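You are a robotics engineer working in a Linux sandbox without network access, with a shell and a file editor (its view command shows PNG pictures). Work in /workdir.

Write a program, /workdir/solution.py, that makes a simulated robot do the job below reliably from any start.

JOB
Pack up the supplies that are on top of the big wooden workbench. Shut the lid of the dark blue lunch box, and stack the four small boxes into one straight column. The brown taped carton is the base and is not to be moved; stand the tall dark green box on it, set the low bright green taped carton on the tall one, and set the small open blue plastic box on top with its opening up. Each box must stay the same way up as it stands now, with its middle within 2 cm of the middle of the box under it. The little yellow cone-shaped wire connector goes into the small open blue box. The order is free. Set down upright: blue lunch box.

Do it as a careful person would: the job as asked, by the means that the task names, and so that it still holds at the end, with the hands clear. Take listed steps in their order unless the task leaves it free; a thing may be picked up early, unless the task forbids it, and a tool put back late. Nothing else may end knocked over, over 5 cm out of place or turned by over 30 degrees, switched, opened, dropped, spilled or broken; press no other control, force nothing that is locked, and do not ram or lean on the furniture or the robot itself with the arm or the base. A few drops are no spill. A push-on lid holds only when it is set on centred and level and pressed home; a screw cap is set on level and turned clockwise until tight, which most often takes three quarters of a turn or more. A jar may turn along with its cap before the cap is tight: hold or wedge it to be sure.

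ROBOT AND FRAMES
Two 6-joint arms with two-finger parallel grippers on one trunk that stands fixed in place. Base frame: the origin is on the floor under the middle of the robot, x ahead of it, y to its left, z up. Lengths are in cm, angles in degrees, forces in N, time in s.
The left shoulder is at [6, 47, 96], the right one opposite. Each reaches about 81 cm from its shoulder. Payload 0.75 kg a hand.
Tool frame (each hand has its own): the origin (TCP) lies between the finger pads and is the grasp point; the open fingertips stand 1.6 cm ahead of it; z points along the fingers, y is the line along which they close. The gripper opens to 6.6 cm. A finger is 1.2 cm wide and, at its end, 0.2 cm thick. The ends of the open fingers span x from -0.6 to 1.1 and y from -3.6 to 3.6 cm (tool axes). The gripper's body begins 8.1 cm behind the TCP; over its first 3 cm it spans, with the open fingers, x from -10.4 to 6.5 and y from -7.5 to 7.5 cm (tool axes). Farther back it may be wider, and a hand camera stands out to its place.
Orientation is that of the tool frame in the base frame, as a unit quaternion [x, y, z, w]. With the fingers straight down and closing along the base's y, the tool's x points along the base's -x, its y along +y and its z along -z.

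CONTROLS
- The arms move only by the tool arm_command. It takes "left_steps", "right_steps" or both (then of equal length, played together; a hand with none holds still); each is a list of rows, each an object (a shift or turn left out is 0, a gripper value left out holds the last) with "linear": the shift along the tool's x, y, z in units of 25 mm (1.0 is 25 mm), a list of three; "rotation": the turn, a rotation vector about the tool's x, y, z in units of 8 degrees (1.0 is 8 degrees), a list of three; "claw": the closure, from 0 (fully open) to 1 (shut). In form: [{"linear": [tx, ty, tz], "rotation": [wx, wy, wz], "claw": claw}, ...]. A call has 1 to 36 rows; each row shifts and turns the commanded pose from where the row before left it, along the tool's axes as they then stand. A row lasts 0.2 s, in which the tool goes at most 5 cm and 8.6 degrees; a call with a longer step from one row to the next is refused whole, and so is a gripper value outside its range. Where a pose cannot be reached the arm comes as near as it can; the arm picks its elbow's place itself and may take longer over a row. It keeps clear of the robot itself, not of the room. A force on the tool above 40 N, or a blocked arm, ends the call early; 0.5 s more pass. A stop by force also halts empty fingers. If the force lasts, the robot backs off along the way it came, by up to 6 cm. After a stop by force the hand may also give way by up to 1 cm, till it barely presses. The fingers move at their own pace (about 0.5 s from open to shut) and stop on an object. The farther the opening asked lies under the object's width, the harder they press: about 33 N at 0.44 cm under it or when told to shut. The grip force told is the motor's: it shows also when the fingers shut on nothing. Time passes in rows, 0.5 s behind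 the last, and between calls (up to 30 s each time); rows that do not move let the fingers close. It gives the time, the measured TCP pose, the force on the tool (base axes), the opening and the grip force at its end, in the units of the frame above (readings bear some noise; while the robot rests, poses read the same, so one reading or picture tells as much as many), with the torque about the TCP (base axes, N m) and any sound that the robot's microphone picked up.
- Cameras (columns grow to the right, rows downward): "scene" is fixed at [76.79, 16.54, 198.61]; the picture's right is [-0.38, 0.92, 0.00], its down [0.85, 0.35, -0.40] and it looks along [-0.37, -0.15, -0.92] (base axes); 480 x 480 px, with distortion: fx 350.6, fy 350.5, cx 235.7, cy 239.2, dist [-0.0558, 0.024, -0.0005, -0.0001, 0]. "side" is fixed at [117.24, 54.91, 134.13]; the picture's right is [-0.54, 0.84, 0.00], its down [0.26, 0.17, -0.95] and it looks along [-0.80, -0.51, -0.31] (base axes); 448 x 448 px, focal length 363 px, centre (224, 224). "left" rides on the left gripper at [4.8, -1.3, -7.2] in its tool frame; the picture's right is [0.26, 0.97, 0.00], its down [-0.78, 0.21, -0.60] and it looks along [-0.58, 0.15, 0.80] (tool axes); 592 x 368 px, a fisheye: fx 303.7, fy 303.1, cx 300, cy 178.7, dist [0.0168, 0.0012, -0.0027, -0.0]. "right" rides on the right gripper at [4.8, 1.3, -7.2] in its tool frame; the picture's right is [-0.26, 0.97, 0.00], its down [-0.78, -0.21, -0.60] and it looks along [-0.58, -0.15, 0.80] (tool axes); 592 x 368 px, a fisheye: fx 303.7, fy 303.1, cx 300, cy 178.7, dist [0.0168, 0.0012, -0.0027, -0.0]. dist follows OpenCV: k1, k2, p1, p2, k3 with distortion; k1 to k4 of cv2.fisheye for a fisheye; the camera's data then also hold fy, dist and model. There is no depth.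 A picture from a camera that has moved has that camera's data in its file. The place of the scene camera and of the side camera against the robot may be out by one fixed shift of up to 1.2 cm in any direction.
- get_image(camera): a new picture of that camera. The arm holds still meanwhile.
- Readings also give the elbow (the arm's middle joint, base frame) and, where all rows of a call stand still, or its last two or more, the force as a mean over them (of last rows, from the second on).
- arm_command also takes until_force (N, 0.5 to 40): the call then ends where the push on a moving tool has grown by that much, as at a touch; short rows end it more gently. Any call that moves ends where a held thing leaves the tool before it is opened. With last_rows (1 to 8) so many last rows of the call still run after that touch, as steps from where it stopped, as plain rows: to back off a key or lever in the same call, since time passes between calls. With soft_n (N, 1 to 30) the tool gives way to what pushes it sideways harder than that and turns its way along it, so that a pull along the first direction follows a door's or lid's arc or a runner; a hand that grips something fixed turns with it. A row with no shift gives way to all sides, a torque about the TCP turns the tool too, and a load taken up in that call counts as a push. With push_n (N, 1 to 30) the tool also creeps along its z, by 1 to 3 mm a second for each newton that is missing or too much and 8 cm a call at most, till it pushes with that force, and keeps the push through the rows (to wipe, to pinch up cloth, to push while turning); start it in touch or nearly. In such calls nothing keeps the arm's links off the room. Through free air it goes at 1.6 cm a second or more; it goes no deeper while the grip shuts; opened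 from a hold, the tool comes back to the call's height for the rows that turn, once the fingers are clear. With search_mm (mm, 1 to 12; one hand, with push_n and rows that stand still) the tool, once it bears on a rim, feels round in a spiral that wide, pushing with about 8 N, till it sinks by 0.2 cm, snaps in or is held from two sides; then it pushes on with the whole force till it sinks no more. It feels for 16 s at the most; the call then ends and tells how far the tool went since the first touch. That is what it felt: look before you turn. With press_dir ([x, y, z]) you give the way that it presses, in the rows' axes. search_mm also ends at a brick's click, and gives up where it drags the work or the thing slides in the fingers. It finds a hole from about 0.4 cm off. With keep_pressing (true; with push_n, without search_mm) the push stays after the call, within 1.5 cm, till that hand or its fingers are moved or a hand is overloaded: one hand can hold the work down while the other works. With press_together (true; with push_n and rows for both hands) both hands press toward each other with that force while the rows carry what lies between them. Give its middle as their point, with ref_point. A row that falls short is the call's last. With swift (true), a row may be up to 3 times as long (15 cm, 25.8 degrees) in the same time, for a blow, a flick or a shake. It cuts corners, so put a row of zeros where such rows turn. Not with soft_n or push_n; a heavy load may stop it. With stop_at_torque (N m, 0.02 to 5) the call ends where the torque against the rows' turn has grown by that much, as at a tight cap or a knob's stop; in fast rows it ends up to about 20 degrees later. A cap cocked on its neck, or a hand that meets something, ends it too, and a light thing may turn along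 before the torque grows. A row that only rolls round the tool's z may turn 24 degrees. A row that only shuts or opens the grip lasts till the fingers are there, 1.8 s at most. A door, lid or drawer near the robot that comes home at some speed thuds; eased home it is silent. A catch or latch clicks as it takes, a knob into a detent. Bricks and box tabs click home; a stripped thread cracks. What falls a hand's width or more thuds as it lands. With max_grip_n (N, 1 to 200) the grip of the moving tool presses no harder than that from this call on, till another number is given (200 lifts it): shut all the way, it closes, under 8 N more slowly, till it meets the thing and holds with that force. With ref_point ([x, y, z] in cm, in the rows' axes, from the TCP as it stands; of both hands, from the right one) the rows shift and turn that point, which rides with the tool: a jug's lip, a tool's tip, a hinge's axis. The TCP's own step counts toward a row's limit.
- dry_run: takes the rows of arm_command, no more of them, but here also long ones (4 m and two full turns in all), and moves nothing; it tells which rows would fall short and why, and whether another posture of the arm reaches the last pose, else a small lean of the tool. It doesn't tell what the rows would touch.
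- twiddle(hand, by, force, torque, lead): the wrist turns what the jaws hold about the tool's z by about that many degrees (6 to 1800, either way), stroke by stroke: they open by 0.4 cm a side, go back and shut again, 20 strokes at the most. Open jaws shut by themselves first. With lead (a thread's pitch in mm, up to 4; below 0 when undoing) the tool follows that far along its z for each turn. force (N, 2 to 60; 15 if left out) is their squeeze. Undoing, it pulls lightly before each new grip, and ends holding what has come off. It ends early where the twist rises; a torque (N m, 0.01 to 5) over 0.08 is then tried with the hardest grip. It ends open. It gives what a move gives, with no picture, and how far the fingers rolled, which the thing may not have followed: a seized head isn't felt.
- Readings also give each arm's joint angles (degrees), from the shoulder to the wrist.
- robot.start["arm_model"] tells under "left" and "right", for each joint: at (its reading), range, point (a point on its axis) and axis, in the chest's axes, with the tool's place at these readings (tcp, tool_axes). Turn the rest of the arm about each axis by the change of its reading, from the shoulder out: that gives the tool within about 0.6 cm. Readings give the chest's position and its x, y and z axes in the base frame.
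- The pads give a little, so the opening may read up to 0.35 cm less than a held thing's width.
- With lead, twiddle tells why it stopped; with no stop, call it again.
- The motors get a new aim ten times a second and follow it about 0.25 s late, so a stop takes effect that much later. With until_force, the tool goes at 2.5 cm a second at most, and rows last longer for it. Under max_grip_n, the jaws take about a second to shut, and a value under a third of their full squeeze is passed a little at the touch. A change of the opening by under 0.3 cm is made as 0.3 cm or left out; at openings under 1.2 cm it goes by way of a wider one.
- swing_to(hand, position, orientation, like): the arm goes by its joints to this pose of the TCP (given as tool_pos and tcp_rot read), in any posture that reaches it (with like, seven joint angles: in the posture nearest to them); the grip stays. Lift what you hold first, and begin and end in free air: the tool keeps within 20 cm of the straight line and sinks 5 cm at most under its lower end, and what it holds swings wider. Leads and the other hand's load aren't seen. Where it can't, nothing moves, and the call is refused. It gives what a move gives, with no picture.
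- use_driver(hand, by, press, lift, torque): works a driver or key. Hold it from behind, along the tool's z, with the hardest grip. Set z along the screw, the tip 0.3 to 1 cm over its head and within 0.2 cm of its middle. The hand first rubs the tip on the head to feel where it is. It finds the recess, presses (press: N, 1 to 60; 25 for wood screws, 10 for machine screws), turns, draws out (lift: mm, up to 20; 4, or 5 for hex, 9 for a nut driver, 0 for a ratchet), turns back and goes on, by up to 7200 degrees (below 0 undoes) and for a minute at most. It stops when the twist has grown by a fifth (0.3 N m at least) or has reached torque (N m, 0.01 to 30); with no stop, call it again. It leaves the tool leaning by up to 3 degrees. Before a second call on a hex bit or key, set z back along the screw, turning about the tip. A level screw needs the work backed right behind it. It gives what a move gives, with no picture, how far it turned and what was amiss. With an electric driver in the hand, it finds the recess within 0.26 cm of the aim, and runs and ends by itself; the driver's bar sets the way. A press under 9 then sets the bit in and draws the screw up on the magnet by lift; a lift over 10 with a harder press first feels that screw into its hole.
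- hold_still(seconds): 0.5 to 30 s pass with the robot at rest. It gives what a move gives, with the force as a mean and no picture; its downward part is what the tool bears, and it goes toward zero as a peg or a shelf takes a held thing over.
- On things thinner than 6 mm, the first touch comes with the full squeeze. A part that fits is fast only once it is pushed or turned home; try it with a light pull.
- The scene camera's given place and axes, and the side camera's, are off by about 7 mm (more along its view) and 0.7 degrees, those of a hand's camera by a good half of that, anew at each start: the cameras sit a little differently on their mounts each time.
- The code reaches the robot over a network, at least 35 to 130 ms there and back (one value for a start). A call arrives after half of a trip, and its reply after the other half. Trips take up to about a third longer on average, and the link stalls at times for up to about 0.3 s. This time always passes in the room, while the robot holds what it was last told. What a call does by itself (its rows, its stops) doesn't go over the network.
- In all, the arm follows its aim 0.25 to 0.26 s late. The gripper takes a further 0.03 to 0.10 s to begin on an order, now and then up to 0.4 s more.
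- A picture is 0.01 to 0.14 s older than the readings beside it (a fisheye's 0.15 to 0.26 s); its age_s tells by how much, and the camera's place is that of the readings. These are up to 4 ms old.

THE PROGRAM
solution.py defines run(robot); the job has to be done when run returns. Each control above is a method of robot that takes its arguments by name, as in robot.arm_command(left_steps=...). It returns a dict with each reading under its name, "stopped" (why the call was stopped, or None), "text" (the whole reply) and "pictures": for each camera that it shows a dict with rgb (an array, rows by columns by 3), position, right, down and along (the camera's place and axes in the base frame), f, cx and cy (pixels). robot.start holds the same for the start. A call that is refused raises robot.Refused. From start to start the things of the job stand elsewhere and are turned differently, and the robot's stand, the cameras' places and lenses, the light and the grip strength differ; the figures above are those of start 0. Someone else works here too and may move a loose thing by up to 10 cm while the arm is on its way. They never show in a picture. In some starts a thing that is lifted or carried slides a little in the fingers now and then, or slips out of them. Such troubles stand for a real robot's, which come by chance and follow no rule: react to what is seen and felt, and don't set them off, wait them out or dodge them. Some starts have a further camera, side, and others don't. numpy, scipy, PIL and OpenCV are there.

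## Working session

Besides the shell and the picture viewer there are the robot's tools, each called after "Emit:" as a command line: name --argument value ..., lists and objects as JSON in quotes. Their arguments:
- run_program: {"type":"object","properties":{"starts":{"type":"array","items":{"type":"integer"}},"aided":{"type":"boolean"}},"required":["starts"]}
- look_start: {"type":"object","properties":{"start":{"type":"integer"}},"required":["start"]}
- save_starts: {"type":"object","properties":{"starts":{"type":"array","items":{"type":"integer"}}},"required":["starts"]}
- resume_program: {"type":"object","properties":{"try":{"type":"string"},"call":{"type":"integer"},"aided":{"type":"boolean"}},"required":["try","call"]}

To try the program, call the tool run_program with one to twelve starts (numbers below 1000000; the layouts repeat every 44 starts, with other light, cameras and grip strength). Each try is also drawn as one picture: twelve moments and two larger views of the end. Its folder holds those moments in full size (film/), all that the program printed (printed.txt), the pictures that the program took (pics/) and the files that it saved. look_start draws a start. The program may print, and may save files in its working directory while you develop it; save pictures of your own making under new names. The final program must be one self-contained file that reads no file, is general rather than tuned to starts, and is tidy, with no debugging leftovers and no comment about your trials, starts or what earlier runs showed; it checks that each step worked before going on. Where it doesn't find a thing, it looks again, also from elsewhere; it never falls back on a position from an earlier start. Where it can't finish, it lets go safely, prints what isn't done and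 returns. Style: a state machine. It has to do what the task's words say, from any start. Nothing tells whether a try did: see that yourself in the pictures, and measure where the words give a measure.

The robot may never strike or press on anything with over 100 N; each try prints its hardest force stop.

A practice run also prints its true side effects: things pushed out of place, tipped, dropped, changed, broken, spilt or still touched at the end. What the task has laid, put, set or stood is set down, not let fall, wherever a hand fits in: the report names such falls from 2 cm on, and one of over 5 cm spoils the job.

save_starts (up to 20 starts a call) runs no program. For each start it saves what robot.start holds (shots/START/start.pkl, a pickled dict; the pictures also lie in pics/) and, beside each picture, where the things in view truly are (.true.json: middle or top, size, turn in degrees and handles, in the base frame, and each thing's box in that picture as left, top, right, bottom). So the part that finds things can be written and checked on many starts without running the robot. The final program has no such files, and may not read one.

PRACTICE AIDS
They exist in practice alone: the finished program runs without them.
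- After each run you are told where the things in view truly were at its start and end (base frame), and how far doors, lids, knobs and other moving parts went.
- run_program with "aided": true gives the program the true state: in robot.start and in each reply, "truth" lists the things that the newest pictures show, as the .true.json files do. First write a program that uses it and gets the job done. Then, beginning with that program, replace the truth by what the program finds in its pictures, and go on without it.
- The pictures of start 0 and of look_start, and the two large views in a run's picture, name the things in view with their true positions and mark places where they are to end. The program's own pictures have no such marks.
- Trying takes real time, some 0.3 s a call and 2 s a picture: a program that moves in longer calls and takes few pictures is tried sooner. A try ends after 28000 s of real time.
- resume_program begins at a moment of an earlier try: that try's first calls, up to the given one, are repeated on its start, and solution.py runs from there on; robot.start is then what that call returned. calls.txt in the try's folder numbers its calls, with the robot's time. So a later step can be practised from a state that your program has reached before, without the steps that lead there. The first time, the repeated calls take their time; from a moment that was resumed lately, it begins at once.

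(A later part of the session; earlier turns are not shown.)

```bash
cd /workdir/runs/031_start12; sed -n 313,425p log.txt | sed 's/stopped (right hand): the force on the tool passed its limit at 40 N.*/STOP40/' | cut -c1-220
```

```text
===== PICK cpu 36
== right tall dark green box pitch 12 [-2.23  0.    3.5 ] gate 5.7 (array([ 61.05,  -0.76, 103.5 ]), 30) brown carton
  #155 t302 r 2 [ 30.63 -51.38 122.04] q [-10 -26  85   0 100   0] F [3 1 5] w 6.56 0.0   
  #156 t308 r 23 [ 58.22 -17.74 106.15] q [ 38  27  61 -32  61  44] F [-17 -13  -6] w 6.56 0.0   
  #157 t309 r swing_to [ 58.2 -15.8 105.1] q [ 40  29  61 -33  58  46] F [-15 -14  -4] w 6.56 0.0   
  #158 t310 r swing_to [ 57.98 -13.68 103.95] q [ 42  31  61 -34  57  48] F [-18 -16  -6] w 6.56 0.1   
  #159 t311 r 2 [ 58.01 -13.65 103.96] q [ 42  31  60 -34  57  48] F [-16 -15  -5] w 6.56 0.0   
    follow miss [-0.12  0.13  0.32  0.24 -0.32  0.02] dq [ 0.21 -0.28  0.01 -0.18 -0.    0.27] moved [ 51.5  56.9 -24.8 -34.5 -43.4  47.9]
  #160 pic right
    fit [2.6  6.56 2.8 ] #160 f1.00 s1.00 o0.99 x2.0 pose [0. 0. 0.] yaw0.0 lean0.0 cam [ 0.24 -0.12 -0.04 -0.25  0.05  0.49]
    fit [ 8.5  6.  15. ] #160 f0.99 s1.00 o1.00 x0.9 pose [ 70.92 -15.31  97.5 ] yaw-0.2 lean0.0 cam [ 0.36  0.32 -0.02 -0.79 -0.08  0.33]
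    sight right tall dark green box OK err [-0.18 -0.11 -0.07  1.51 -1.13  1.65 -1.07 -2.03 -0.18] rel [-13.95  -0.     6.38] truth [71.5, -13.7, 97.5] yaw 0.0 tilt 0
  #161 t312 r 2 [ 58.04 -13.62 103.99] q [ 42  31  60 -34  57  48] F [-14 -14  -3] w 6.56 0.1   
  #162 t317 r 20 [ 62.81 -12.46 102.59] q [ 42  36  74 -96  40 105] F [2 3 5] w 6.56 0.0   
    follow miss [-0.13  0.14 -0.05 -0.01  0.15  0.02] dq [ 0.2   0.   -0.01  0.31  0.14 -0.21] moved [  0.8   4.7  14.1 -61.4 -16.7  57.1]
  #163 pic right
    fit [ 8.5  6.  15. ] #163 f1.00 s0.65 o1.00 x0.6 pose [ 70.92 -15.32  97.5 ] yaw0.0 lean0.0 cam [ 0.16 -0.07 -0.09 -0.5  -0.17 -0.3 ]
    sight right tall dark green box OK err [-0.28 -0.09 -0.09  1.41 -0.79  1.28 -1.   -1.9  -0.31] rel [-9.01  0.86  4.58] truth [71.5, -13.7, 97.5] yaw 0.0 tilt 0
  #164 t319 r 7 [ 64.07 -13.49 102.75] q [ 41  37  72 -94  41 103] F [-16 -15   0] w 6.56 0.0   
    follow miss [ 0.06 -0.16  0.05  0.05  0.37 -0.28] dq [-0.12 -0.09 -0.2   0.95  0.03 -0.83] moved [-1.1  1.3 -2.2  0.2  0.5 -0.5]
  #165 t321 r 6 [ 63.93 -13.37 102.68] q [ 41  37  72 -95  41 104] F [ 2 -1  4] w 6.56 0.1   
    follow miss [-0.08 -0.05 -0.02  0.09  0.19 -0.33] dq [ 0.1  -0.05  0.01  0.51  0.33 -0.24] moved [ 0.1  0.1  0.1 -0.7  0.   0.6]
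  #166 pic right
    fit [ 8.5  6.  15. ] #166 f1.00 s0.62 o0.97 x0.2 pose [ 70.92 -15.32  97.5 ] yaw0.1 lean0.0 cam [-0.01  0.02 -0.03  0.05 -0.07 -0.08]
    sight right tall dark green box OK err [-0.27 -0.08 -0.12  1.36 -0.71  1.38 -1.01 -1.87 -0.37] rel [-7.9  -0.01  4.64] truth [71.5, -13.7, 97.5] yaw 0.0 tilt 0
  #167 t325 r 11 [ 67.7  -13.12 101.78] q [ 39  44  61 -91  38  98] F [-19 -15   0] w 6.56 0.2   
  #168 t326 r swing_to [ 68.58 -13.29 101.61] q [ 38  46  59 -90  38  96] F [-20 -14   1] w 6.56 0.0   
  #169 t326 r swing_to [ 69.51 -13.32 101.41] q [ 38  47  55 -88  37  94] F [-22 -15   1] w 6.56 0.0   
  #170 t328 r 2 [ 69.6  -13.29 101.48] q [ 37  48  55 -88  36  94] F [-11  -6   3] w 6.56 0.1   
    follow miss [0.01 0.09 0.01 0.26 0.05 0.09] dq [ 0.03  0.08 -0.21  0.24 -0.11 -0.03] moved [ -4.   10.5 -16.8   6.1  -4.4  -9.7]
  #171 t329 r 2 [ 69.63 -13.32 101.48] q [ 37  48  55 -88  36  93] F [-20 -15   1] w 5.84 23.9 {'max_grip_n': 25}  
  #172 t333 r 14 [ 69.77 -13.27 102.39] q [ 37  47  53 -82  37  88] F [  8   6 -16] w 5.84 23.7   
    follow miss [ 0.14  0.08 -1.56 -0.05  1.39 -0.01] dq [-0.08  1.18 -0.1   0.9  -0.19 -0.15] moved [-0.  -1.3 -2.2  4.5  0.3 -5.6]
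  #173 t335 r 8 [ 69.8  -13.38 102.98] q [ 37  47  52 -82  37  87] F [ 17  12 -15] w 5.84 23.6   
    follow miss [ 0.17 -0.03 -0.98 -0.44  0.71 -0.31] dq [-0.05  1.   -0.46  0.44  0.29 -0.41] moved [ 0.1 -1.1 -0.1 -0.3  0.3 -0.5]
===== STACK cpu 38
  #174 t336 r swing_to [ 69.77 -13.42 102.87] q [ 37  47  52 -82  37  87] F [4 3 0] w 5.84 24.0  STOP40
!!!! the right arm stopped: STOP40
  #175 t338 r swing_to [ 69.77 -13.42 102.83] q [ 37  47  52 -82  37  87] F [12 10 -6] w 5.84 24.3   
  #176 t339 r swing_to [ 69.68 -13.47 102.54] q [ 37  47  53 -82  37  88] F [-6 -4 -2] w 5.84 23.8  STOP40
!!!! the right arm stopped: STOP40
  #177 t340 r swing_to [ 69.68 -13.48 102.5 ] q [ 37  47  53 -82  37  88] F [15 13 -6] w 5.84 23.9   
  #178 t341 r swing_to [ 69.62 -13.5  102.07] q [ 37  47  53 -81  37  88] F [-4 -2 -1] w 5.84 23.6  STOP40
!!!! the right arm stopped: STOP40
  #179 t342 r swing_to [ 69.6 -13.5 102. ] q [ 37  47  53 -81  37  88] F [ 8  6 -6] w 5.84 23.4   
  #180 t344 r swing_to [ 69.58 -13.55 101.9 ] q [ 37  47  53 -81  37  89] F [1 2 0] w 5.84 24.5  STOP40
!!!! the right arm stopped: STOP40
  #181 t345 r swing_to [ 69.57 -13.55 101.84] q [ 37  47  53 -81  37  89] F [10  8 -6] w 5.84 23.8   
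  #182 t346 r swing_to [ 69.55 -13.57 101.79] q [ 37  47  54 -81  37  89] F [1 2 0] w 5.84 23.6  STOP40
!!!! the right arm stopped: STOP40
  #183 t347 r swing_to [ 69.55 -13.57 101.79] q [ 37  47  54 -81  37  89] F [10  9 -6] w 5.84 23.9   
  #184 t348 r swing_to [ 69.49 -13.57 101.81] q [ 37  47  54 -80  37  89] F [1 1 0] w 5.84 23.8  STOP40
!!!! the right arm stopped: STOP40
  #185 t349 r swing_to [ 69.49 -13.57 101.81] q [ 37  47  54 -81  37  89] F [12  9 -6] w 5.84 23.7   
  #186 t350 r swing_to [ 69.46 -13.61 101.82] q [ 37  47  54 -81  37  90] F [4 3 1] w 5.84 23.7  STOP40
!!!! the right arm stopped: STOP40
  #187 t352 r swing_to [ 69.46 -13.61 101.82] q [ 37  47  54 -81  37  90] F [12  8 -7] w 5.84 24.0   
  #188 t353 r swing_to [ 69.44 -13.64 101.85] q [ 37  47  54 -81  37  90] F [5 4 1] w 5.84 24.0  STOP40
!!!! the right arm stopped: STOP40
  #189 t354 r swing_to [ 69.43 -13.63 101.84] q [ 37  47  54 -81  37  90] F [10  8 -6] w 5.84 24.0   
  #190 t355 r swing_to [ 69.41 -13.65 101.87] q [ 37  47  54 -80  37  90] F [4 4 0] w 5.84 24.1  STOP40
!!!! the right arm stopped: STOP40
  #191 t356 r swing_to [ 69.41 -13.65 101.86] q [ 37  47  54 -81  37  90] F [11 10 -6] w 5.84 23.4   
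  #192 t357 r swing_to [ 69.39 -13.67 101.89] q [ 37  46  54 -80  37  90] F [4 4 0] w 5.84 23.3  STOP40
!!!! the right arm stopped: STOP40
  #193 t358 r swing_to [ 69.39 -13.67 101.89] q [ 37  46  54 -80  37  90] F [11  7 -6] w 5.84 23.7   
  #194 t360 r swing_to [ 69.37 -13.7  101.91] q [ 37  46  54 -80  37  90] F [4 3 1] w 5.84 24.4  STOP40
!!!! the right arm stopped: STOP40
  #195 t361 r swing_to [ 69.36 -13.68 101.91] q [ 37  46  54 -80  37  90] F [10  8 -5] w 5.84 23.4   
  #196 t362 r swing_to [ 69.35 -13.7  101.92] q [ 37  46  54 -80  37  90] F [3 3 1] w 5.84 24.0  STOP40
!!!! the right arm stopped: STOP40
===== RECOVER cpu 40
  #197 t363 r swing_to [ 69.35 -13.7  101.91] q [ 37  46  54 -80  37  90] F [11  8 -6] w 5.84 23.6   
  #198 t366 r 10 [ 69.42 -13.9  102.67] q [ 37  46  52 -76  38  85] F [ 17  12 -20] w 5.84 23.7   
    follow miss [ 0.07 -0.18 -1.73 -0.44  1.22 -0.4 ] dq [-0.12  0.91  0.86 -0.33  0.08  0.95] moved [-0.  -1.1 -2.6  4.4  0.8 -5.7]
  #199 t367 r 6 [ 69.85 -13.48 105.39] q [ 37  46  50 -78  38  81] F [ 15  12 -17] w 5.84 24.2   
    follow miss [ 0.22 -0.11 -0.55 -0.64  0.34 -0.08] dq [-0.18  0.64 -0.36  0.22  0.02 -0.66] moved [ 0.2 -0.6 -2.4 -2.5 -0.5 -3.6]
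  #200 t369 r 14 [ 69.8  -13.39 105.55] q [ 37  46  50 -78  38  82] F [8 5 2] w 5.84 24.0  stopped in row 3 (right hand): the force on the tool passed its limit at 40 N (the readings are from after the stop); the command
!!!! the right arm stopped: stopped in row 3 (right hand): the force on the tool passed its limit at 40 N (the readings are from after the stop); the commanded pose is now the measured one
  #201 t370 r swing_to [ 69.78 -13.37 105.45] q [ 37  46  50 -78  38  82] F [13 10 -6] w 5.84 23.5   
  #202 t373 r 13 [ 69.6  -13.25 104.21] q [ 37  46  52 -82  37  86] F [0 1 1] w 5.84 23.7   
    follow miss [-0.03  0.1  -0.04 -0.21 -0.    0.39] dq [ 0.01 -0.08  0.23 -0.17 -0.35 -0.06] moved [ 0.1  0.1  2.2 -2.9 -0.3  4. ]
  #203 t374 r 6 [ 69.5  -13.36 103.42] q [ 37  46  54 -84  37  88] F [-8 -7 -1] w 5.84 24.3   
    follow miss [-0.13 -0.02 -0.14 -0.17  0.03  0.2 ] dq [ 0.02 -0.35  0.91 -0.71 -0.22  0.7 ] moved [-0.   0.4  0.6 -1.4  0.1  2. ]
  #204 t375 r swing_to [ 69.51 -13.36 103.4 ] q [ 37  46  54 -84  37  88] F [-10  -6  -1] w 5.84 24.0   
  #205 t376 r swing_to [ 69.67 -13.47 103.11] q [ 37  46  54 -84  37  89] F [-10  -7   0] w 5.84 23.3   
  #206 t377 r 2 [ 69.71 -13.46 102.97] q [ 37  47  54 -85  37  90] F [-11  -8   0] w 5.84 23.9   
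    follow miss [ 0.08 -0.12  0.1   0.12 -0.16 -0.06] dq [-0.13 -0.06  0.02 -0.22 -0.09  0.25] moved [-0.   0.7 -0.1 -1.   0.   1.3]
  #207 t379 r 7 [ 69.67 -13.37 102.11] q [ 37  47  54 -86  37  91] F [ 0 -2  2] w 5.84 24.1   
    follow miss [ 0.04 -0.04 -0.06 -0.07  0.03 -0.17] dq [-0.01  0.16 -0.19  0.12  0.18 -0.15] moved [ 0.1  0.4  0.6 -1.1  0.   1.4]
  #208 t381 r 6 [ 69.66 -13.2  101.51] q [ 38  48  54 -87  37  92] F [3 4 3] w 5.84 23.7   
    follow miss [ 0.03  0.13  0.03 -0.01  0.09  0.03] dq [ 0.07  0.23 -0.56  0.62  0.07 -0.69] moved [ 0.   0.2  0.8 -1.4 -0.2  1.8]
  #209 t383 r 7 [ 69.67 -13.17 101.49] q [ 38  48  55 -89  36  94] F [11 10  5] w 5.84 23.4   
    follow miss [ 0.04  0.14  0.71 -0.07 -0.87  0.28] dq [ 0.05 -0.2  -0.42 -0.65 -0.09  0.04] moved [-0.1  0.2  1.1 -1.8 -0.1  2.2]
  #210 t385 r 8 [ 69.64 -13.13 101.48] q [ 38  48  56 -92  36  97] F [15 11  7] w 5.84 24.0   
    follow miss [ 0.02  0.17  1.39 -0.03 -1.66  0.4 ] dq [ 0.09 -0.66 -0.35 -1.48 -0.06  0.5 ] moved [-0.1  0.6  1.1 -1.1 -0.   2. ]
    == touched at -3.5 above goal (7,)
  #211 t386 r 2 [ 69.59 -13.21 101.01] q [ 38  48  56 -91  36  97] F [3 3 4] w 6.6 0.0   
  #212 t387 r swing_to [ 69.45 -13.31 103.09] q [ 38  46  56 -92  36  97] F [19 13 -4] w 6.6 0.0   
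  #213 t388 r swing_to [ 68.55 -13.21 103.4 ] q [ 38  44  59 -93  37  99] F [23 17 -5] w 6.6 0.1   
  #214 t390 r swing_to [ 67.58 -13.2  103.61] q [ 39  42  62 -94  38 100] F [23 18 -4] w 6.6 0.1   
  #215 t392 r 12 [ 62.94 -13.19 104.39] q [  42   34   76 -100   41  109] F [19 15 -3] w 6.6 0.0   
    follow miss [-0.08 -0.02  2.    0.96 -1.69  0.46] dq [-0.06 -1.6  -0.04 -0.94 -0.31  0.48] moved [  4.5 -12.   19.6  -7.7   4.9  11.6]
  #216 t395 r 10 [ 62.87 -13.11 102.07] q [ 42  36  76 -99  41 108] F [-8 -8  2] w 6.6 0.1   
    follow miss [-0.15  0.06 -0.32 -0.26  0.34 -0.16] dq [ 0.21  0.14  0.17  0.35  0.32 -0.25] moved [ 0.   1.6  0.2  0.6  0.3 -0.1]
  #217 t403 r 36 [ 31.03 -51.9  122.45] q [ -9 -26  85  -2  99   2] F [ 9  0 12] w 6.6 0.0   
  #218 t404 r 3 [ 30.35 -51.71 122.54] q [-10 -27  85  -1 100   0] F [10 -2  9] w 6.6 0.1   
    follow miss [-0.84 -0.27  0.61 -0.74 -1.42 -1.17] dq [-0.35 -1.73  0.29 -0.75 -0.09  0.46] moved [ -52.2  -60.7    8.9   98.8   58.5 -108.5]
===== SURVEY cpu 40
  #219 pic scene
    survey lunch box (array([ 58.04, -35.66,  92.15]), 0) truth [58.7, -34.0, 92.2] yaw 90.0 tilt 0
    survey brown carton (array([61.05, -0.76, 93.  ]), -30) truth [61.6, 0.8, 93.0] yaw -29.0 tilt 0
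    survey tall dark green box (array([ 70.93, -15.31,  97.5 ]), 0) truth [71.6, -13.5, 97.5] yaw 1.0 tilt 0
```

```bash
cd /workdir/runs; ls | wc -l; ls | tr '\n' ' '; echo; grep -l "slipped out" */log.txt; for f in $(grep -l "slipped out" */log.txt); do echo "== $f"; grep -B3 "!!!!.*slipped out" $f | cut -c1-330; done
```

```text
51
004_start0 005_start10 006_start10 007_start10 007_start18 007_start27 007_start3 008_start38 009_start38 010_start38 011_start27 012_start0 013_start25 014_start25 014_start7 015_start0 015_start7 016_start0 017_start0 017_start26 017_start28 017_start7 018_start5 019_start5 020_start5 021_start5 022_start5 023_start20 023_start36 023_start41 023_start5 024_start41 025_start41 026_start41 027_start41 028_start41 029_start11 029_start19 029_start29 029_start4 029_start49 029_start85 030_start49 031_start1 031_start11 031_start12 031_start13 031_start2 031_start6 031_start8 031_start9 
017_start26/log.txt
023_start41/log.txt
029_start11/log.txt
031_start1/log.txt
031_start11/log.txt
031_start2/log.txt
== 017_start26/log.txt
===== PLACE cpu 21
== place
  #115 t213 l 12 [50.2  15.64 97.3 ] q [ 52  31  78 -58  71 101] F [-2  6 -1] w 1.44 0.1  stopped in row 10 (left hand): the held thing left the tool; the commanded pose is now the measured one 
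!!!! the bright green carton slipped out of the fingers
== 023_start41/log.txt
!!!! the right arm stopped: stopped in row 3 (right hand): the force on the tool passed its limit at 40 N (the readings are from after the stop); the commanded pose is now the measured one
  #140 t287 r swing_to [ 66.88 -10.22 101.4 ] q [ 41  46  56 -80  38  90] F [ 5  3 -8] w 5.87 21.7   
  #141 t289 r 10 [ 55.32  -1.23 107.81] q [ 57  41  54 -78  54  90] F [ -8 -11  -3] w 0.0 17.4  stopped in row 8 (right hand): the held thing left the tool; the commanded pose is now the measured one 
!!!! the tall dark green box slipped out of the fingers
== 029_start11/log.txt
    follow miss [ 0.05 -0.01  0.12 -0.22 -0.09 -0.15] dq [ 0.1  -0.11 -0.01  0.05 -0.3  -0.05] moved [  3.9  10.6 -10.3   2.   -3.3   0.8]
  #141 t263 l 2 [62.08 23.87 93.  ] q [ 30  29  92 -77  26  96] F [-10   7   3] w 4.9 18.5 {'max_grip_n': 20}  
  #142 t267 l 12 [62.13 24.02 95.93] q [ 30  27  90 -71  27  89] F [0 1 0] w 0.88 0.0  stopped in row 12 (left hand): the held thing left the tool; the commanded pose is now the measured one 
!!!! the bright green carton slipped out of the fingers
== 031_start1/log.txt
    follow miss [-0.09  0.14  0.04  0.04  0.52  0.2 ] dq [ 0.06 -0.28  0.04 -0.91  0.04  0.78] moved [-0.  -2.6 -1.1 -3.   0.7  4.7]
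===== STACK cpu 70
  #292 t551 l 36 [ 45.36  16.85 113.41] q [ 55   5  89 -57  62  80] F [ 2 -2  2] w 0.0 25.8  stopped in row 9 (left hand): the held thing left the tool; the commanded pose is now the measured one ['heard: thud, thud']
!!!! the bright green carton slipped out of the fingers
== 031_start11/log.txt
    follow miss [-0.04  0.03 -0.03  0.11  0.   -0.31] dq [ 0.09 -0.11  0.26  0.36 -0.31 -0.08] moved [  3.9  10.6 -10.3   2.   -3.1   0.1]
  #163 t274 l 2 [62.   23.92 92.83] q [ 30  29  92 -77  26  96] F [-3  1  4] w 4.9 19.0 {'max_grip_n': 20}  
  #164 t278 l 13 [62.09 24.02 96.09] q [ 30  26  90 -71  27  89] F [1 2 0] w 0.0 18.8  stopped in row 13 (left hand): the held thing left the tool; the commanded pose is now the measured one 
!!!! the bright green carton slipped out of the fingers
== 031_start2/log.txt
  #61 t113 l swing_to [ 64.47  39.42 101.24] q [  8  39  42  -2  82 -83] F [-2  1 -1] w 1.13 0.1  stopped (left hand): the held thing left the tool; the commanded pose is now the measured one ['stopped (left hand): the held thing left the tool; the commanded pose is now the measured one']
!!!! the left arm stopped: stopped (left hand): the held thing left the tool; the commanded pose is now the measured one
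  #62 t114 l swing_to [ 64.53  39.45 101.25] q [  8  39  42  -2  82 -83] F [24 -2  8] w 0.0 3.6   
!!!! the wire connector slipped out of the fingers
--
    follow miss [-0.14 -0.06 -0.06  0.64  0.1  -0.38] dq [-0.15 -0.22 -0.01  0.81 -0.24 -0.32] moved [ 0.  -3.5 -1.2  2.9  0.3 -5.4]
===== STACK cpu 55
  #356 t608 l 36 [ 49.55  31.98 108.66] q [ -1   0 108  70  56 -95] F [-2  0 -1] w 2.86 0.0  stopped in row 10 (left hand): the held thing left the tool; the commanded pose is now the measured one ['heard: thud, thud, thud']
!!!! the open blue box slipped out of the fingers
```

```bash
cd /workdir/dev; cat x7.py; echo ------; cat x8.py; echo -----; cat c3.py; cat ed.py; cd ../runs; for d in 023_start41 029_start85 031_start1 031_start12 031_start13 031_start8 031_start9 031_start6 029_start19 029_start29 029_start4 031_start11 031_start2 029_start49; do echo $d $(grep -c '^!!!! the .* arm stopped' $d/log.txt); done
```

```text
def hop(arm, b, over):
    a = arm.joints; s = np.sign(b[1] - a[1]); e = np.eye(6)
    apex = (a + b) / 2; apex[1:3] = np.minimum(a, b)[1:3] - [0, over]
    for k, p in enumerate((apex, b)):
        ways = np.sign(p - arm.joints); moves = (k == 0) == (s < 0)
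        ways[1] = s * moves
        arm.swing(p - arm.lag(p, ways))
        miss = arm.joints - p; arm.extra_lag += 0.6 * np.clip(miss, -0.8, 0.8) * [ways > 0, ways < 0]
        if moves:
            ways[1] = 0; arm.swing(p - arm.lag(p, ways) + 0.3 * s * e[2])
    return miss
def run(robot):
    robot.start['pictures'] = {c: robot.get_image(camera=c)['pictures'][c] for c in ('left', 'right')}
    P = Proxy(robot); instrument(P)
    try:
        w = World(P); arm = max(w.arms, key=lambda a: a.pose[0, 3]); arm.load = w.tall_box; arm.grip = np.eye(4)
        arm.swing(arm.joints - arm.lag(arm.joints, 0)); arm.slide(shifted(arm.pose, 5 * Z), within=2); p0 = arm.pose
        way = (arm.shoulder - p0[:3, 3]) * [1, 1, 0]; way /= norm(way)
        for over in (1.5, 3):
            for goal in (shifted(p0, 4 * way), p0, shifted(p0, -0.7 * way), p0, shifted(p0, 4 * way), p0):
                try:
                    if not arm.aim_known: arm.swing(arm.joints - arm.lag(arm.joints, 0))
                    miss = hop(arm, arm.line(goal)[-1], over)
                    log('== hop', over, between(goal, arm.pose), miss)
                except Trouble: pass
    except Exception: log(traceback.format_exc())
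------
def run(robot):
    robot.start['pictures'] = {c: robot.get_image(camera=c)['pictures'][c] for c in ('left', 'right')}
    P = Proxy(robot); instrument(P)
    try:
        w = World(P); arm = max(w.arms, key=lambda a: a.pose[0, 3]); arm.load = w.tall_box; arm.grip = np.eye(4)
        old = arm.read
        def read(reply):
            old(reply); J = jacobian(arm.joints); J = np.r_[J[:3] / 100 * 180 / np.pi, J[3:]]
            W = np.r_[reply[arm.side + '_ft_force'], reply[arm.side + '_moment']]
            log('== q', arm.joints, 'q-aim', arm.joints - arm.aim, 'tau', J.T @ W, 'F%.0f' % norm(W[:3]), 'z', P.truth['screw box']['centre'][2])
        arm.read = read
        arm.swing(arm.joints - arm.lag(arm.joints, 0)); arm.slide(shifted(arm.pose, 7 * Z), within=2)
        for j in (2, 1):
            for d in [.5] * 7 + [-.5] * 12 + [.5] * 5:
                try:
                    if not arm.aim_known: arm.swing(arm.joints - arm.lag(arm.joints, 0))
                    arm.glide(np.array([arm.aim, arm.aim + d * np.eye(6)[j]]), 0.5)
                except Trouble: pass
    except Exception: log(traceback.format_exc())
-----
from vis import *
np.set_printoptions(linewidth=200,suppress=True,precision=2)
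NAMES={'base':'box of cabinet screws','tall_box':'screw box','low_box':'box of brads','open_box':'wall box','connector':'wire connector'}
def mkworld(s):
    class R: start=pickle.load(open(f'/workdir/shots/{s}/start.pkl','rb'))
    w=World(R); T=truth(s)
    for k,n in NAMES.items(): getattr(w,k).pose=tp(T[n])
    pv=T['lunch box lid']['pivot']; w.lunch_box.pose=pose_of((pv[0]+7.1,pv[1],92.15))
    for a in w.arms: a.joints=a.aim=a.home.copy()
    w.front=min(t.corners()[:,0].min() for t in w.standing())-.5
    return w
def desc(t):
    g=t.grasp; P=g.poses; q=t.arm.joints_at(t.start@P); s='%s%s p%2.0f u%.1f q%.0f'%(t.thing.name.split()[0][0].upper(),t.arm.side[0],np.degrees(np.arcsin(-P[2,2])),-P[0,3],q[2])
    if t.place is not None: s+='>%.0f'%t.arm.joints_at(t.place@P)[2]+('' if t.support else '@%s%+.0f'%(t.place[:2,3].round().astype(int),heading(t.place[:3,0])))
    return s
def simulate(w):
    out=[]
    try:
        for k in range(10):
            if len(w.column)==4: break
            p=Planner(w); t=p.next_transfer()
            if t.thing is w.connector:
                d,c=p.drop(t.arm,p.layout); out.append(desc(t)[:6]+' tip%.1f c%.1f'%(carry(d.poses,FINGERTIP[None])[0,2]+3.2,t.cost)); w.stowed=True
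            elif t.press is not None:
                g=t.grasp.poses; out.append('PULL press%.1f yaw%.0f c%.1f '%(t.press,heading(g[:3,2]),t.cost)+desc(t)); d=(t.place-t.start)[:3,3]
                t.thing.pose=t.place if t.press else shifted(t.start,d*.6)@pose_of(axes=turn(2,-30*np.sign(d@t.start[:3,1])))
            else: out.append(desc(t)+(' c%.1f'%t.cost if t.support else '')); t.thing.pose=t.place
    except Trouble as e: out.append('!!! '+str(e))
    if not w.stowed: out.append('NOT STOWED')
    return ' | '.join(out)
if __name__=='__main__':
  for s in (range(int(sys.argv[1]),int(sys.argv[2])) if len(sys.argv)==3 else map(int,sys.argv[1].split(','))):
    w=mkworld(s); t0=time.time(); lc=min(lid_arc(w,a)[1] for a in w.arms); w.set_lid(0)
    print('%2d'%s,'L%.1f'%lc,simulate(w),'%.0fs'%(time.time()-t0),flush=True)
def sub(p, old, new):
    p='/workdir/dev/'+p; s=open(p).read(); assert s.count(old)==1, (p, s.count(old), old); open(p,'w').write(s.replace(old,new))
def cut(p, a, b, new):
    p='/workdir/dev/'+p; s=open(p).read(); i=s.index(a); j=s.index(b,i+1) if b else len(s); open(p,'w').write(s[:i]+new+s[j:])
023_start41 12
029_start85 25
031_start1 33
031_start12 155
031_start13 0
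031_start8 0
031_start9 3
031_start6 1
029_start19 1
029_start29 0
029_start4 0
031_start11 0
031_start2 3
029_start49 1
```

```bash
cd /workdir/runs; for d in 023_start41 029_start85 031_start1 031_start12; do echo == $d; grep "^  #.*passed its limit" $d/log.txt | sed 's/stopped.*//' | awk '{print}' | cut -c1-130 | awk 'NR%4==1' | head -42; done; cat 031_start2/calls.txt | head -5; ls 031_start2 | grep -v "^fit"
```

```text
== 023_start41
  #139 t286 r 10 [ 66.84 -10.21 101.39] q [ 41  46  56 -80  38  90] F [-9 -8 -3] w 5.87 21.9  
  #186 t374 r swing_to [ 60.61  -4.35 101.03] q [ 51  49  49 -76  53  87] F [-3 -6 -2] w 5.87 22.4  
  #322 t622 l swing_to [ 54.13  -1.09 101.76] q [ 59  47  54 -81  55  90] F [-1  3 -1] w 5.86 22.1  
== 029_start85
  #52 t121 r swing_to [ 66.7  -10.27 101.65] q [ 41  46  55 -79  40  90] F [-13 -14  -3] w 5.87 21.8  
  #64 t131 r swing_to [ 62.09  -7.24 100.77] q [ 48  46  56 -76  49  90] F [-12 -13  -2] w 5.87 21.6  
  #221 t418 l swing_to [ 54.11  -2.1  102.87] q [ 59  48  50 -81  56  89] F [-1  2 -2] w 5.87 22.1  
  #229 t426 l swing_to [ 53.87  -2.04 102.07] q [ 59  48  50 -78  56  89] F [ 0 -2  0] w 5.87 21.7  
  #239 t438 l swing_to [ 53.73  -1.92 102.96] q [ 60  48  51 -80  57  88] F [-13  21  -6] w 5.87 22.3  
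  #249 t448 l swing_to [ 52.97  -1.58 101.68] q [ 60  47  53 -78  57  89] F [-18  25  -4] w 5.87 22.8  
  #260 t458 l swing_to [ 52.05  -1.25 101.73] q [ 60  45  56 -76  58  89] F [-16  26  -6] w 5.87 22.5  
== 031_start1
  #61 t127 r swing_to [ 64.36  -7.29 103.19] q [ 46  47  52 -81  45  85] F [-7 -9 -2] w 5.85 22.1  
  #71 t136 r swing_to [ 63.67  -7.31 101.62] q [ 46  46  55 -79  45  84] F [ 0 -1 -2] w 5.85 22.3  
  #79 t145 r swing_to [ 63.53  -7.41 101.56] q [ 46  46  56 -80  45  84] F [-1 -3 -2] w 5.85 22.8  
  #133 t246 r swing_to [ 64.65  -7.22 102.72] q [ 45  46  56 -85  40  86] F [-4 -3 -2] w 5.85 23.1  
  #142 t258 r swing_to [ 64.47  -7.37 101.85] q [ 44  45  56 -81  40  85] F [-3 -2 -1] w 5.85 22.7  
  #150 t266 r swing_to [ 64.24  -7.36 101.77] q [ 45  45  57 -81  40  84] F [-1 -2 -1] w 5.85 22.3  
  #158 t274 r swing_to [ 64.05  -7.41 101.75] q [ 45  44  58 -81  40  84] F [ 0 -2 -1] w 5.85 22.9  
  #218 t389 r swing_to [ 63.95  -7.35 102.68] q [ 45  44  55 -75  41  78] F [-4 -4 -2] w 5.85 22.5  
  #229 t400 r swing_to [ 62.96  -7.88 101.62] q [ 45  42  60 -74  40  79] F [-20 -20  -3] w 5.85 22.2  
== 031_start12
  #29 t72 r 5 [ 61.74 -33.67  99.61] q [ 16  28  65 -10  64  16] F [-12  -4  -4] w 0.0 0.0  
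  #178 t341 r swing_to [ 69.62 -13.5  102.07] q [ 37  47  53 -81  37  88] F [-4 -2 -1] w 5.84 23.6  
  #186 t350 r swing_to [ 69.46 -13.61 101.82] q [ 37  47  54 -81  37  90] F [4 3 1] w 5.84 23.7  
  #194 t360 r swing_to [ 69.37 -13.7  101.91] q [ 37  46  54 -80  37  90] F [4 3 1] w 5.84 24.4  
  #252 t465 r swing_to [ 69.8  -13.19 102.87] q [ 37  47  52 -83  37  88] F [ 3  2 -1] w 5.84 23.8  
  #262 t478 r swing_to [ 69.24 -13.38 101.61] q [ 38  47  54 -80  37  88] F [-21 -16  -4] w 5.84 24.1  
  #272 t489 r swing_to [ 67.4  -13.32 101.56] q [ 39  44  59 -79  39  88] F [-4 -3 -1] w 5.84 23.7  
  #283 t500 r swing_to [ 66.08 -13.47 101.65] q [ 40  41  62 -77  40  88] F [-20 -17  -4] w 5.84 23.8  
  #356 t614 r swing_to [ 70.19 -13.15 103.02] q [ 37  48  50 -82  37  86] F [3 1 0] w 5.84 23.4  
  #366 t626 r swing_to [ 68.92 -13.21 101.44] q [ 38  47  54 -80  38  86] F [5 4 1] w 5.84 23.9  
  #377 t638 r swing_to [ 66.89 -13.1  101.48] q [ 40  43  59 -79  40  87] F [-21 -17  -3] w 5.84 23.6  
  #451 t753 r swing_to [ 72.15 -12.4  102.91] q [ 35  52  42 -73  32  76] F [-13  -9  -2] w 5.84 24.1  
  #462 t765 r swing_to [ 69.89 -11.09 101.37] q [ 37  49  50 -72  31  76] F [-23 -17  -1] w 5.86 24.2  
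  #473 t777 r swing_to [ 67.97 -11.16 101.44] q [ 38  45  55 -72  33  77] F [-22 -17  -3] w 5.84 23.5  
  #555 t905 r swing_to [ 71.52 -12.58 102.83] q [ 35  50  48 -79  30  81] F [4 1 0] w 5.84 23.3  
  #566 t919 r swing_to [ 71.44 -12.27 103.48] q [ 36  50  47 -79  30  80] F [0 0 0] w 5.84 23.7  
  #582 t935 r 2 [ 71.4  -12.32 103.78] q [ 36  49  47 -78  30  80] F [-2 -1 -1] w 5.84 24.0  
  #593 t948 r swing_to [ 70.95 -12.   102.72] q [ 36  49  49 -78  30  80] F [ 3  2 -1] w 5.84 23.9  
  #601 t957 r swing_to [ 70.82 -11.98 102.08] q [ 36  49  50 -78  29  82] F [8 4 1] w 5.84 23.7  
  #611 t968 r swing_to [ 69.08 -11.65 101.78] q [ 37  45  56 -80  29  83] F [-22 -16  -2] w 5.84 23.8  
  #684 t1098 r swing_to [ 69.99 -12.49 102.77] q [ 36  46  55 -85  30  88] F [6 4 0] w 5.84 24.0  
  #693 t1110 r swing_to [ 69.92 -12.44 102.84] q [ 36  46  56 -86  29  90] F [6 4 0] w 5.84 23.8  
  #701 t1119 r swing_to [ 69.82 -12.5  102.49] q [ 36  46  56 -85  30  90] F [ 0  0 -1] w 5.84 23.9  
  #710 t1129 r swing_to [ 69.45 -12.54 101.69] q [ 36  45  57 -86  30  92] F [3 3 2] w 5.84 23.8  
  #720 t1143 r swing_to [ 70.02 -12.69 104.85] q [ 36  45  53 -80  30  82] F [-3 -2  0] w 5.84 24.0  
  #806 t1274 r 10 [ 70.67 -12.75 102.87] q [ 35  46  54 -84  28  86] F [6 4 0] w 5.84 24.2  
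  #816 t1286 r swing_to [ 70.19 -12.4  102.23] q [ 35  46  56 -84  27  86] F [ 1  1 -1] w 5.84 23.2  
  #826 t1297 r swing_to [ 69.47 -12.76 101.54] q [ 36  44  58 -83  28  86] F [5 5 2] w 5.84 23.5  
  #836 t1308 r swing_to [ 68.44 -12.87 101.58] q [ 36  42  62 -83  28  86] F [-22 -15  -2] w 5.84 23.2  
  #926 t1448 r swing_to [ 71.32 -11.59 101.72] q [ 35  50  50 102 -26 -97] F [-1  0 -1] w 5.86 24.0  
  #934 t1458 r swing_to [ 71.05 -11.52 101.58] q [ 35  49  50 104 -26 -99] F [2 2 1] w 5.86 23.4  
  #943 t1468 r swing_to [ 70.59 -11.62 101.62] q [  35   48   51  105  -26 -100] F [ 5  3 -1] w 5.86 24.0  
  #1045 t1658 r swing_to [ 70.76 -12.5  101.22] q [ 35  49  45 -54  33  57] F [-23 -17  -4] w 5.84 24.1  
  #1056 t1669 r swing_to [ 68.94 -12.01 101.24] q [ 36  46  49 -54  34  57] F [-8 -6 -2] w 5.84 24.1  
  #1068 t1681 r swing_to [ 66.93 -11.65 101.2 ] q [ 38  43  53 -52  36  57] F [-23 -18  -5] w 5.84 23.9  
  #1164 t1821 r swing_to [ 73.04 -12.75 104.83] q [ 34  51  42 -72  26  72] F [7 5 0] w 5.88 24.0  
  #1174 t1832 r swing_to [ 71.04 -11.03 102.9 ] q [ 35  49  48 -70  25  71] F [2 0 1] w 5.88 23.1  
  #1185 t1843 r swing_to [ 69.82 -10.71 102.87] q [ 36  46  52 -70  25  71] F [6 5 0] w 5.88 23.7  
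  #1199 t1862 r swing_to [ 72.86 -12.6  105.58] q [ 34  51  41 -69  27  68] F [ 0 -1 -1] w 5.88 23.9  
1 0.8 s swing_to
2 1.6 s swing_to
3 2.5 s swing_to
4 3.4 s swing_to
5 4.3 s swing_to
calls.txt
film
film.png
log.txt
pics
printed.txt
solution.py
```

```bash
cd /workdir/runs; for d in 026_start41 027_start41; do echo == $d; sed 's/stopped.*40 N.*/STOP40/' $d/log.txt | cut -c1-150 | head -70; done; echo; grep "== q\|!!!" 028_start41/log.txt | cut -c1-190 | head -70
```

```text
== 026_start41
  #1 t617 l swing_to [ 54.29  -1.31 102.99] q [ 59  47  53 -83  55  91] F [  8 -13  -4] w 5.86 22.0   
  #2 t620 l 12 [ 54.33  -1.51 106.06] q [ 59  46  47 -76  57  81] F [  8 -12 -17] w 5.86 21.8   
    follow miss [ 0.04 -0.2  -1.93  0.91  1.7   0.17] dq [-0.03  1.36  0.02 -1.14  0.21  0.28] moved [ 0.  -1.6 -6.5 -5.3  1.3  9.5]
  #3 t624 l 36 [ 53.94  -1.42 104.84] q [ 59  46  48 -76  57  83] F [-7 13 -4] w 5.86 22.2  STOP40
!!!! the left arm STOP40
  #4 t625 l swing_to [ 53.9   -1.42 104.7 ] q [ 59  46  48 -75  57  83] F [  6 -10  -5] w 5.86 22.1   
  #5 t630 l 21 [ 54.35  -1.39 106.05] q [ 59  46  47 -76  57  81] F [ 0 -1  2] w 5.86 22.0   
== teeth 1.5 2 19 [ 0.02  0.12 -0.01 -0.25  0.39 -0.03] [ 0.12 -0.3   0.32 -0.49 -0.13  0.05]
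  #6 t637 l 32 [ 54.89  -1.77 105.56] q [ 58  49  43 -74  57  79] F [-13  21  -5] w 5.86 21.3   
== teeth 1.5 2 30 [ 0.07  0.24 -0.5   0.22  0.66  0.3 ] [ 0.12  0.21  0.02 -0.78  0.54  0.43]
  #7 t642 l 23 [ 54.38  -1.88 103.97] q [ 59  48  46 -75  57  80] F [ 14 -25  -1] w 5.86 22.1   
== teeth 1.5 2 21 [ 0.05 -0.37 -2.09  1.12  1.55  0.06] [-0.07  1.77 -0.24 -0.71 -0.1   0.1 ]
  #8 t645 l 36 [ 54.07  -1.86 103.41] q [ 59  48  47 -75  57  81] F [-4  8 -2] w 5.86 21.7  STOP40
!!!! the left arm STOP40
  #9 t646 l swing_to [ 54.06  -1.87 103.38] q [ 59  48  47 -75  57  82] F [ 10 -18  -6] w 5.86 22.1   
  #10 t649 l 12 [ 54.38  -1.79 104.4 ] q [ 59  48  46 -75  57  81] F [-7 12 -4] w 5.86 22.4  STOP40
!!!! the left arm STOP40
  #11 t650 l swing_to [ 54.36  -1.79 104.35] q [ 59  48  46 -75  57  80] F [ -5  11 -10] w 5.86 21.8   
  #12 t654 l 18 [ 54.83  -1.87 106.56] q [ 59  48  43 -75  57  79] F [-10  15  -4] w 5.86 21.9   
== teeth 3 3 16 [ 0.01  0.14  0.5  -0.32 -0.3  -0.08] [ 0.07 -0.53  0.21  0.07 -0.07 -0.03]
  #13 t657 l 12 [ 54.4   -1.83 104.64] q [ 59  48  46 -76  57  81] F [ 13 -20  -1] w 5.86 21.7   
== teeth 3 3 10 [ 0.07 -0.32 -1.42  0.62  0.69  0.08] [-0.07  1.36 -0.19  0.07 -0.15 -0.49]
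  #14 t661 l 36 [ 54.23  -1.79 104.28] q [ 59  48  46 -76  57  81] F [-7 11 -4] w 5.86 22.0  STOP40
!!!! the left arm STOP40
  #15 t662 l swing_to [ 54.21  -1.79 104.23] q [ 59  48  46 -75  57  81] F [-4  8 -9] w 5.86 21.7   
  #16 t666 l 17 [ 54.47  -1.62 104.63] q [ 59  48  46 -76  57  80] F [ 10 -16  -4] w 5.86 21.6   
== teeth 1.5 3.5 15 [ 0.14 -0.11 -1.43  1.19  0.79  0.09] [ 0.06  1.22 -0.08 -0.22  0.07  0.31]
  #17 t670 l 18 [ 54.58  -1.87 106.81] q [ 59  48  44 -75  57  80] F [-1  2 -1] w 5.86 22.1   
== teeth 1.5 3.5 16 [-0.24  0.14  0.75 -1.24 -0.23 -0.09] [-0.11 -1.18  0.91  0.03 -0.08 -0.98]
  #18 t674 l 18 [ 54.37  -1.68 105.51] q [ 59  47  46 -76  57  81] F [ 13 -19  -1] w 5.86 22.0   
== teeth 1.5 3.5 16 [ 0.04 -0.17 -0.55  0.35  0.1   0.13] [-0.07  0.7  -0.26  0.28  0.02 -0.23]
== 027_start41
  #1 t617 l swing_to [ 54.3   -1.32 103.05] q [ 59  47  53 -83  55  91] F [  9 -16  -4] w 5.86 22.0   
  #2 t620 l 12 [ 54.37  -1.52 106.02] q [ 59  47  46 -76  57  81] F [  8 -12 -17] w 5.86 21.8   
    follow miss [ 0.07 -0.2  -2.03  1.    1.71  0.27] dq [-0.03  1.54 -0.12 -1.12  0.32  0.3 ] moved [ 0.  -1.6 -6.5 -5.3  1.3  9.5]
  #3 t622 l 8 [ 54.41  -1.64 106.64] q [ 59  47  46 -76  57  81] F [  9 -14 -15] w 5.86 22.2   
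    follow miss [ 0.11 -0.32 -1.41  0.4   1.23 -0.12] dq [ 0.01  1.31 -0.56 -1.01 -0.11  0.31] moved [ 0.  -1.4 -0.2  0.9 -0.1  0. ]
  #4 t624 l 9 [ 54.21  -1.89 107.08] q [ 59  46  45 -76  57  81] F [-2  4 -2] w 5.86 22.3  STOP40
!!!! the left arm STOP40
  #5 t625 l swing_to [ 54.14  -1.9  106.84] q [ 59  46  45 -75  57  81] F [ 2 -1 -9] w 5.86 21.8   
  #6 t627 l 7 [ 54.45  -1.64 107.77] q [ 59  46  44 -75  57  80] F [ 10 -15 -14] w 5.86 21.9   
  #7 t629 l 9 [ 54.24  -1.68 106.91] q [ 59  46  46 -76  57  81] F [ 3 -6  3] w 5.86 21.9   
== teeth 6 1.5 [-0.17 -0.04  0.27 -0.39  0.02  0.11] [-0.17 -0.2  -0.12 -0.15  0.26 -0.08]
  #8 t632 l 11 [ 54.51  -1.9  109.92] q [ 59  46  41 -75  57  80] F [ 18 -33 -12] w 5.86 21.7   
  #9 t633 l 11 [ 54.5   -1.89 109.82] q [ 59  46  41 -74  57  80] F [-3  7 -3] w 5.86 21.5  STOP40
!!!! the left arm STOP40
  #10 t634 l swing_to [ 54.49  -1.89 109.77] q [ 59  46  41 -74  57  80] F [ 18 -31   0] w 5.86 22.4   
  #11 t636 l 8 [ 54.45  -1.89 109.6 ] q [ 59  46  41 -73  57  80] F [-3  9 -3] w 5.86 22.2  STOP40
!!!! the left arm STOP40
  #12 t637 l swing_to [ 54.44  -1.92 109.54] q [ 59  46  41 -73  57  80] F [ 15 -27  -1] w 5.86 21.5   
  #13 t638 l 8 [ 54.4   -1.93 109.51] q [ 59  46  41 -73  57  80] F [-2  5 -3] w 5.86 22.3  STOP40
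!!!! the left arm STOP40
  #14 t639 l swing_to [ 54.4   -1.93 109.47] q [ 59  46  41 -73  57  80] F [  9 -17  -4] w 5.86 22.2   
  #15 t640 l 6 [ 54.34  -1.94 109.32] q [ 59  46  41 -72  57  80] F [-2  5 -3] w 5.86 21.4  STOP40
!!!! the left arm STOP40
  #16 t641 l swing_to [ 54.33  -1.94 109.18] q [ 59  46  41 -72  57  80] F [  8 -13  -6] w 5.86 21.7   
  #17 t643 l 6 [ 54.61  -1.69 110.07] q [ 58  46  40 -73  57  79] F [ 17 -25 -16] w 5.86 22.0   
  #18 t644 l 8 [ 54.6   -1.66 109.99] q [ 58  46  40 -73  57  79] F [-6 12 -5] w 5.86 21.5  STOP40
!!!! the left arm STOP40
  #19 t645 l swing_to [ 54.59  -1.67 109.97] q [ 58  46  40 -73  57  79] F [  0   2 -11] w 5.86 22.0   
  #20 t646 l 6 [ 54.54  -1.7  109.84] q [ 58  46  40 -72  57  79] F [-4 10 -4] w 5.86 21.6  STOP40
!!!! the left arm STOP40
  #21 t647 l swing_to [ 54.53  -1.7  109.83] q [ 58  46  40 -72  57  79] F [ 2 -3 -9] w 5.86 21.4   
  #22 t648 l 9 [ 54.45  -1.73 109.86] q [ 58  46  40 -72  57  79] F [-3  8 -4] w 5.86 21.0  STOP40
!!!! the left arm STOP40
  #23 t649 l swing_to [ 54.4   -1.74 109.82] q [ 59  46  40 -72  57  79] F [ 15 -28  -2] w 5.86 21.5   
  #24 t651 l 8 [ 54.39  -1.77 109.71] q [ 59  46  40 -71  57  79] F [-3  6 -2] w 5.86 21.6  STOP40
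!!!! the left arm STOP40
  #25 t652 l swing_to [ 54.4   -1.77 109.61] q [ 59  46  41 -71  57  80] F [ 13 -20  -4] w 5.86 21.9   
  #26 t653 l 8 [ 54.34  -1.77 109.56] q [ 59  46  40 -70  57  79] F [-1  4 -2] w 5.86 21.7  STOP40
!!!! the left arm STOP40
  #27 t654 l swing_to [ 54.31  -1.76 109.45] q [ 59  46  41 -70  57  79] F [  6 -10  -8] w 5.86 21.6   
  #28 t656 l 8 [ 54.32  -1.73 109.61] q [ 59  46  40 -70  57  79] F [-5 10 -3] w 5.86 22.1  STOP40
!!!! the left arm STOP40

!!!! the left arm stopped: stopped (left hand): the force on the tool passed its limit at 40 N (the readings are from after the stop); the commanded pose is now the measured one
!!!! the left arm stopped: stopped (left hand): the force on the tool passed its limit at 40 N (the readings are from after the stop); the commanded pose is now the measured one
!!!! the left arm stopped: stopped (left hand): the force on the tool passed its limit at 40 N (the readings are from after the stop); the commanded pose is now the measured one
!!!! the left arm stopped: stopped (left hand): the force on the tool passed its limit at 40 N (the readings are from after the stop); the commanded pose is now the measured one
!!!! the left arm stopped: stopped (left hand): the force on the tool passed its limit at 40 N (the readings are from after the stop); the commanded pose is now the measured one
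!!!! the left arm stopped: stopped (left hand): the force on the tool passed its limit at 40 N (the readings are from after the stop); the commanded pose is now the measured one
!!!! the left arm stopped: stopped (left hand): the force on the tool passed its limit at 40 N (the readings are from after the stop); the commanded pose is now the measured one
```

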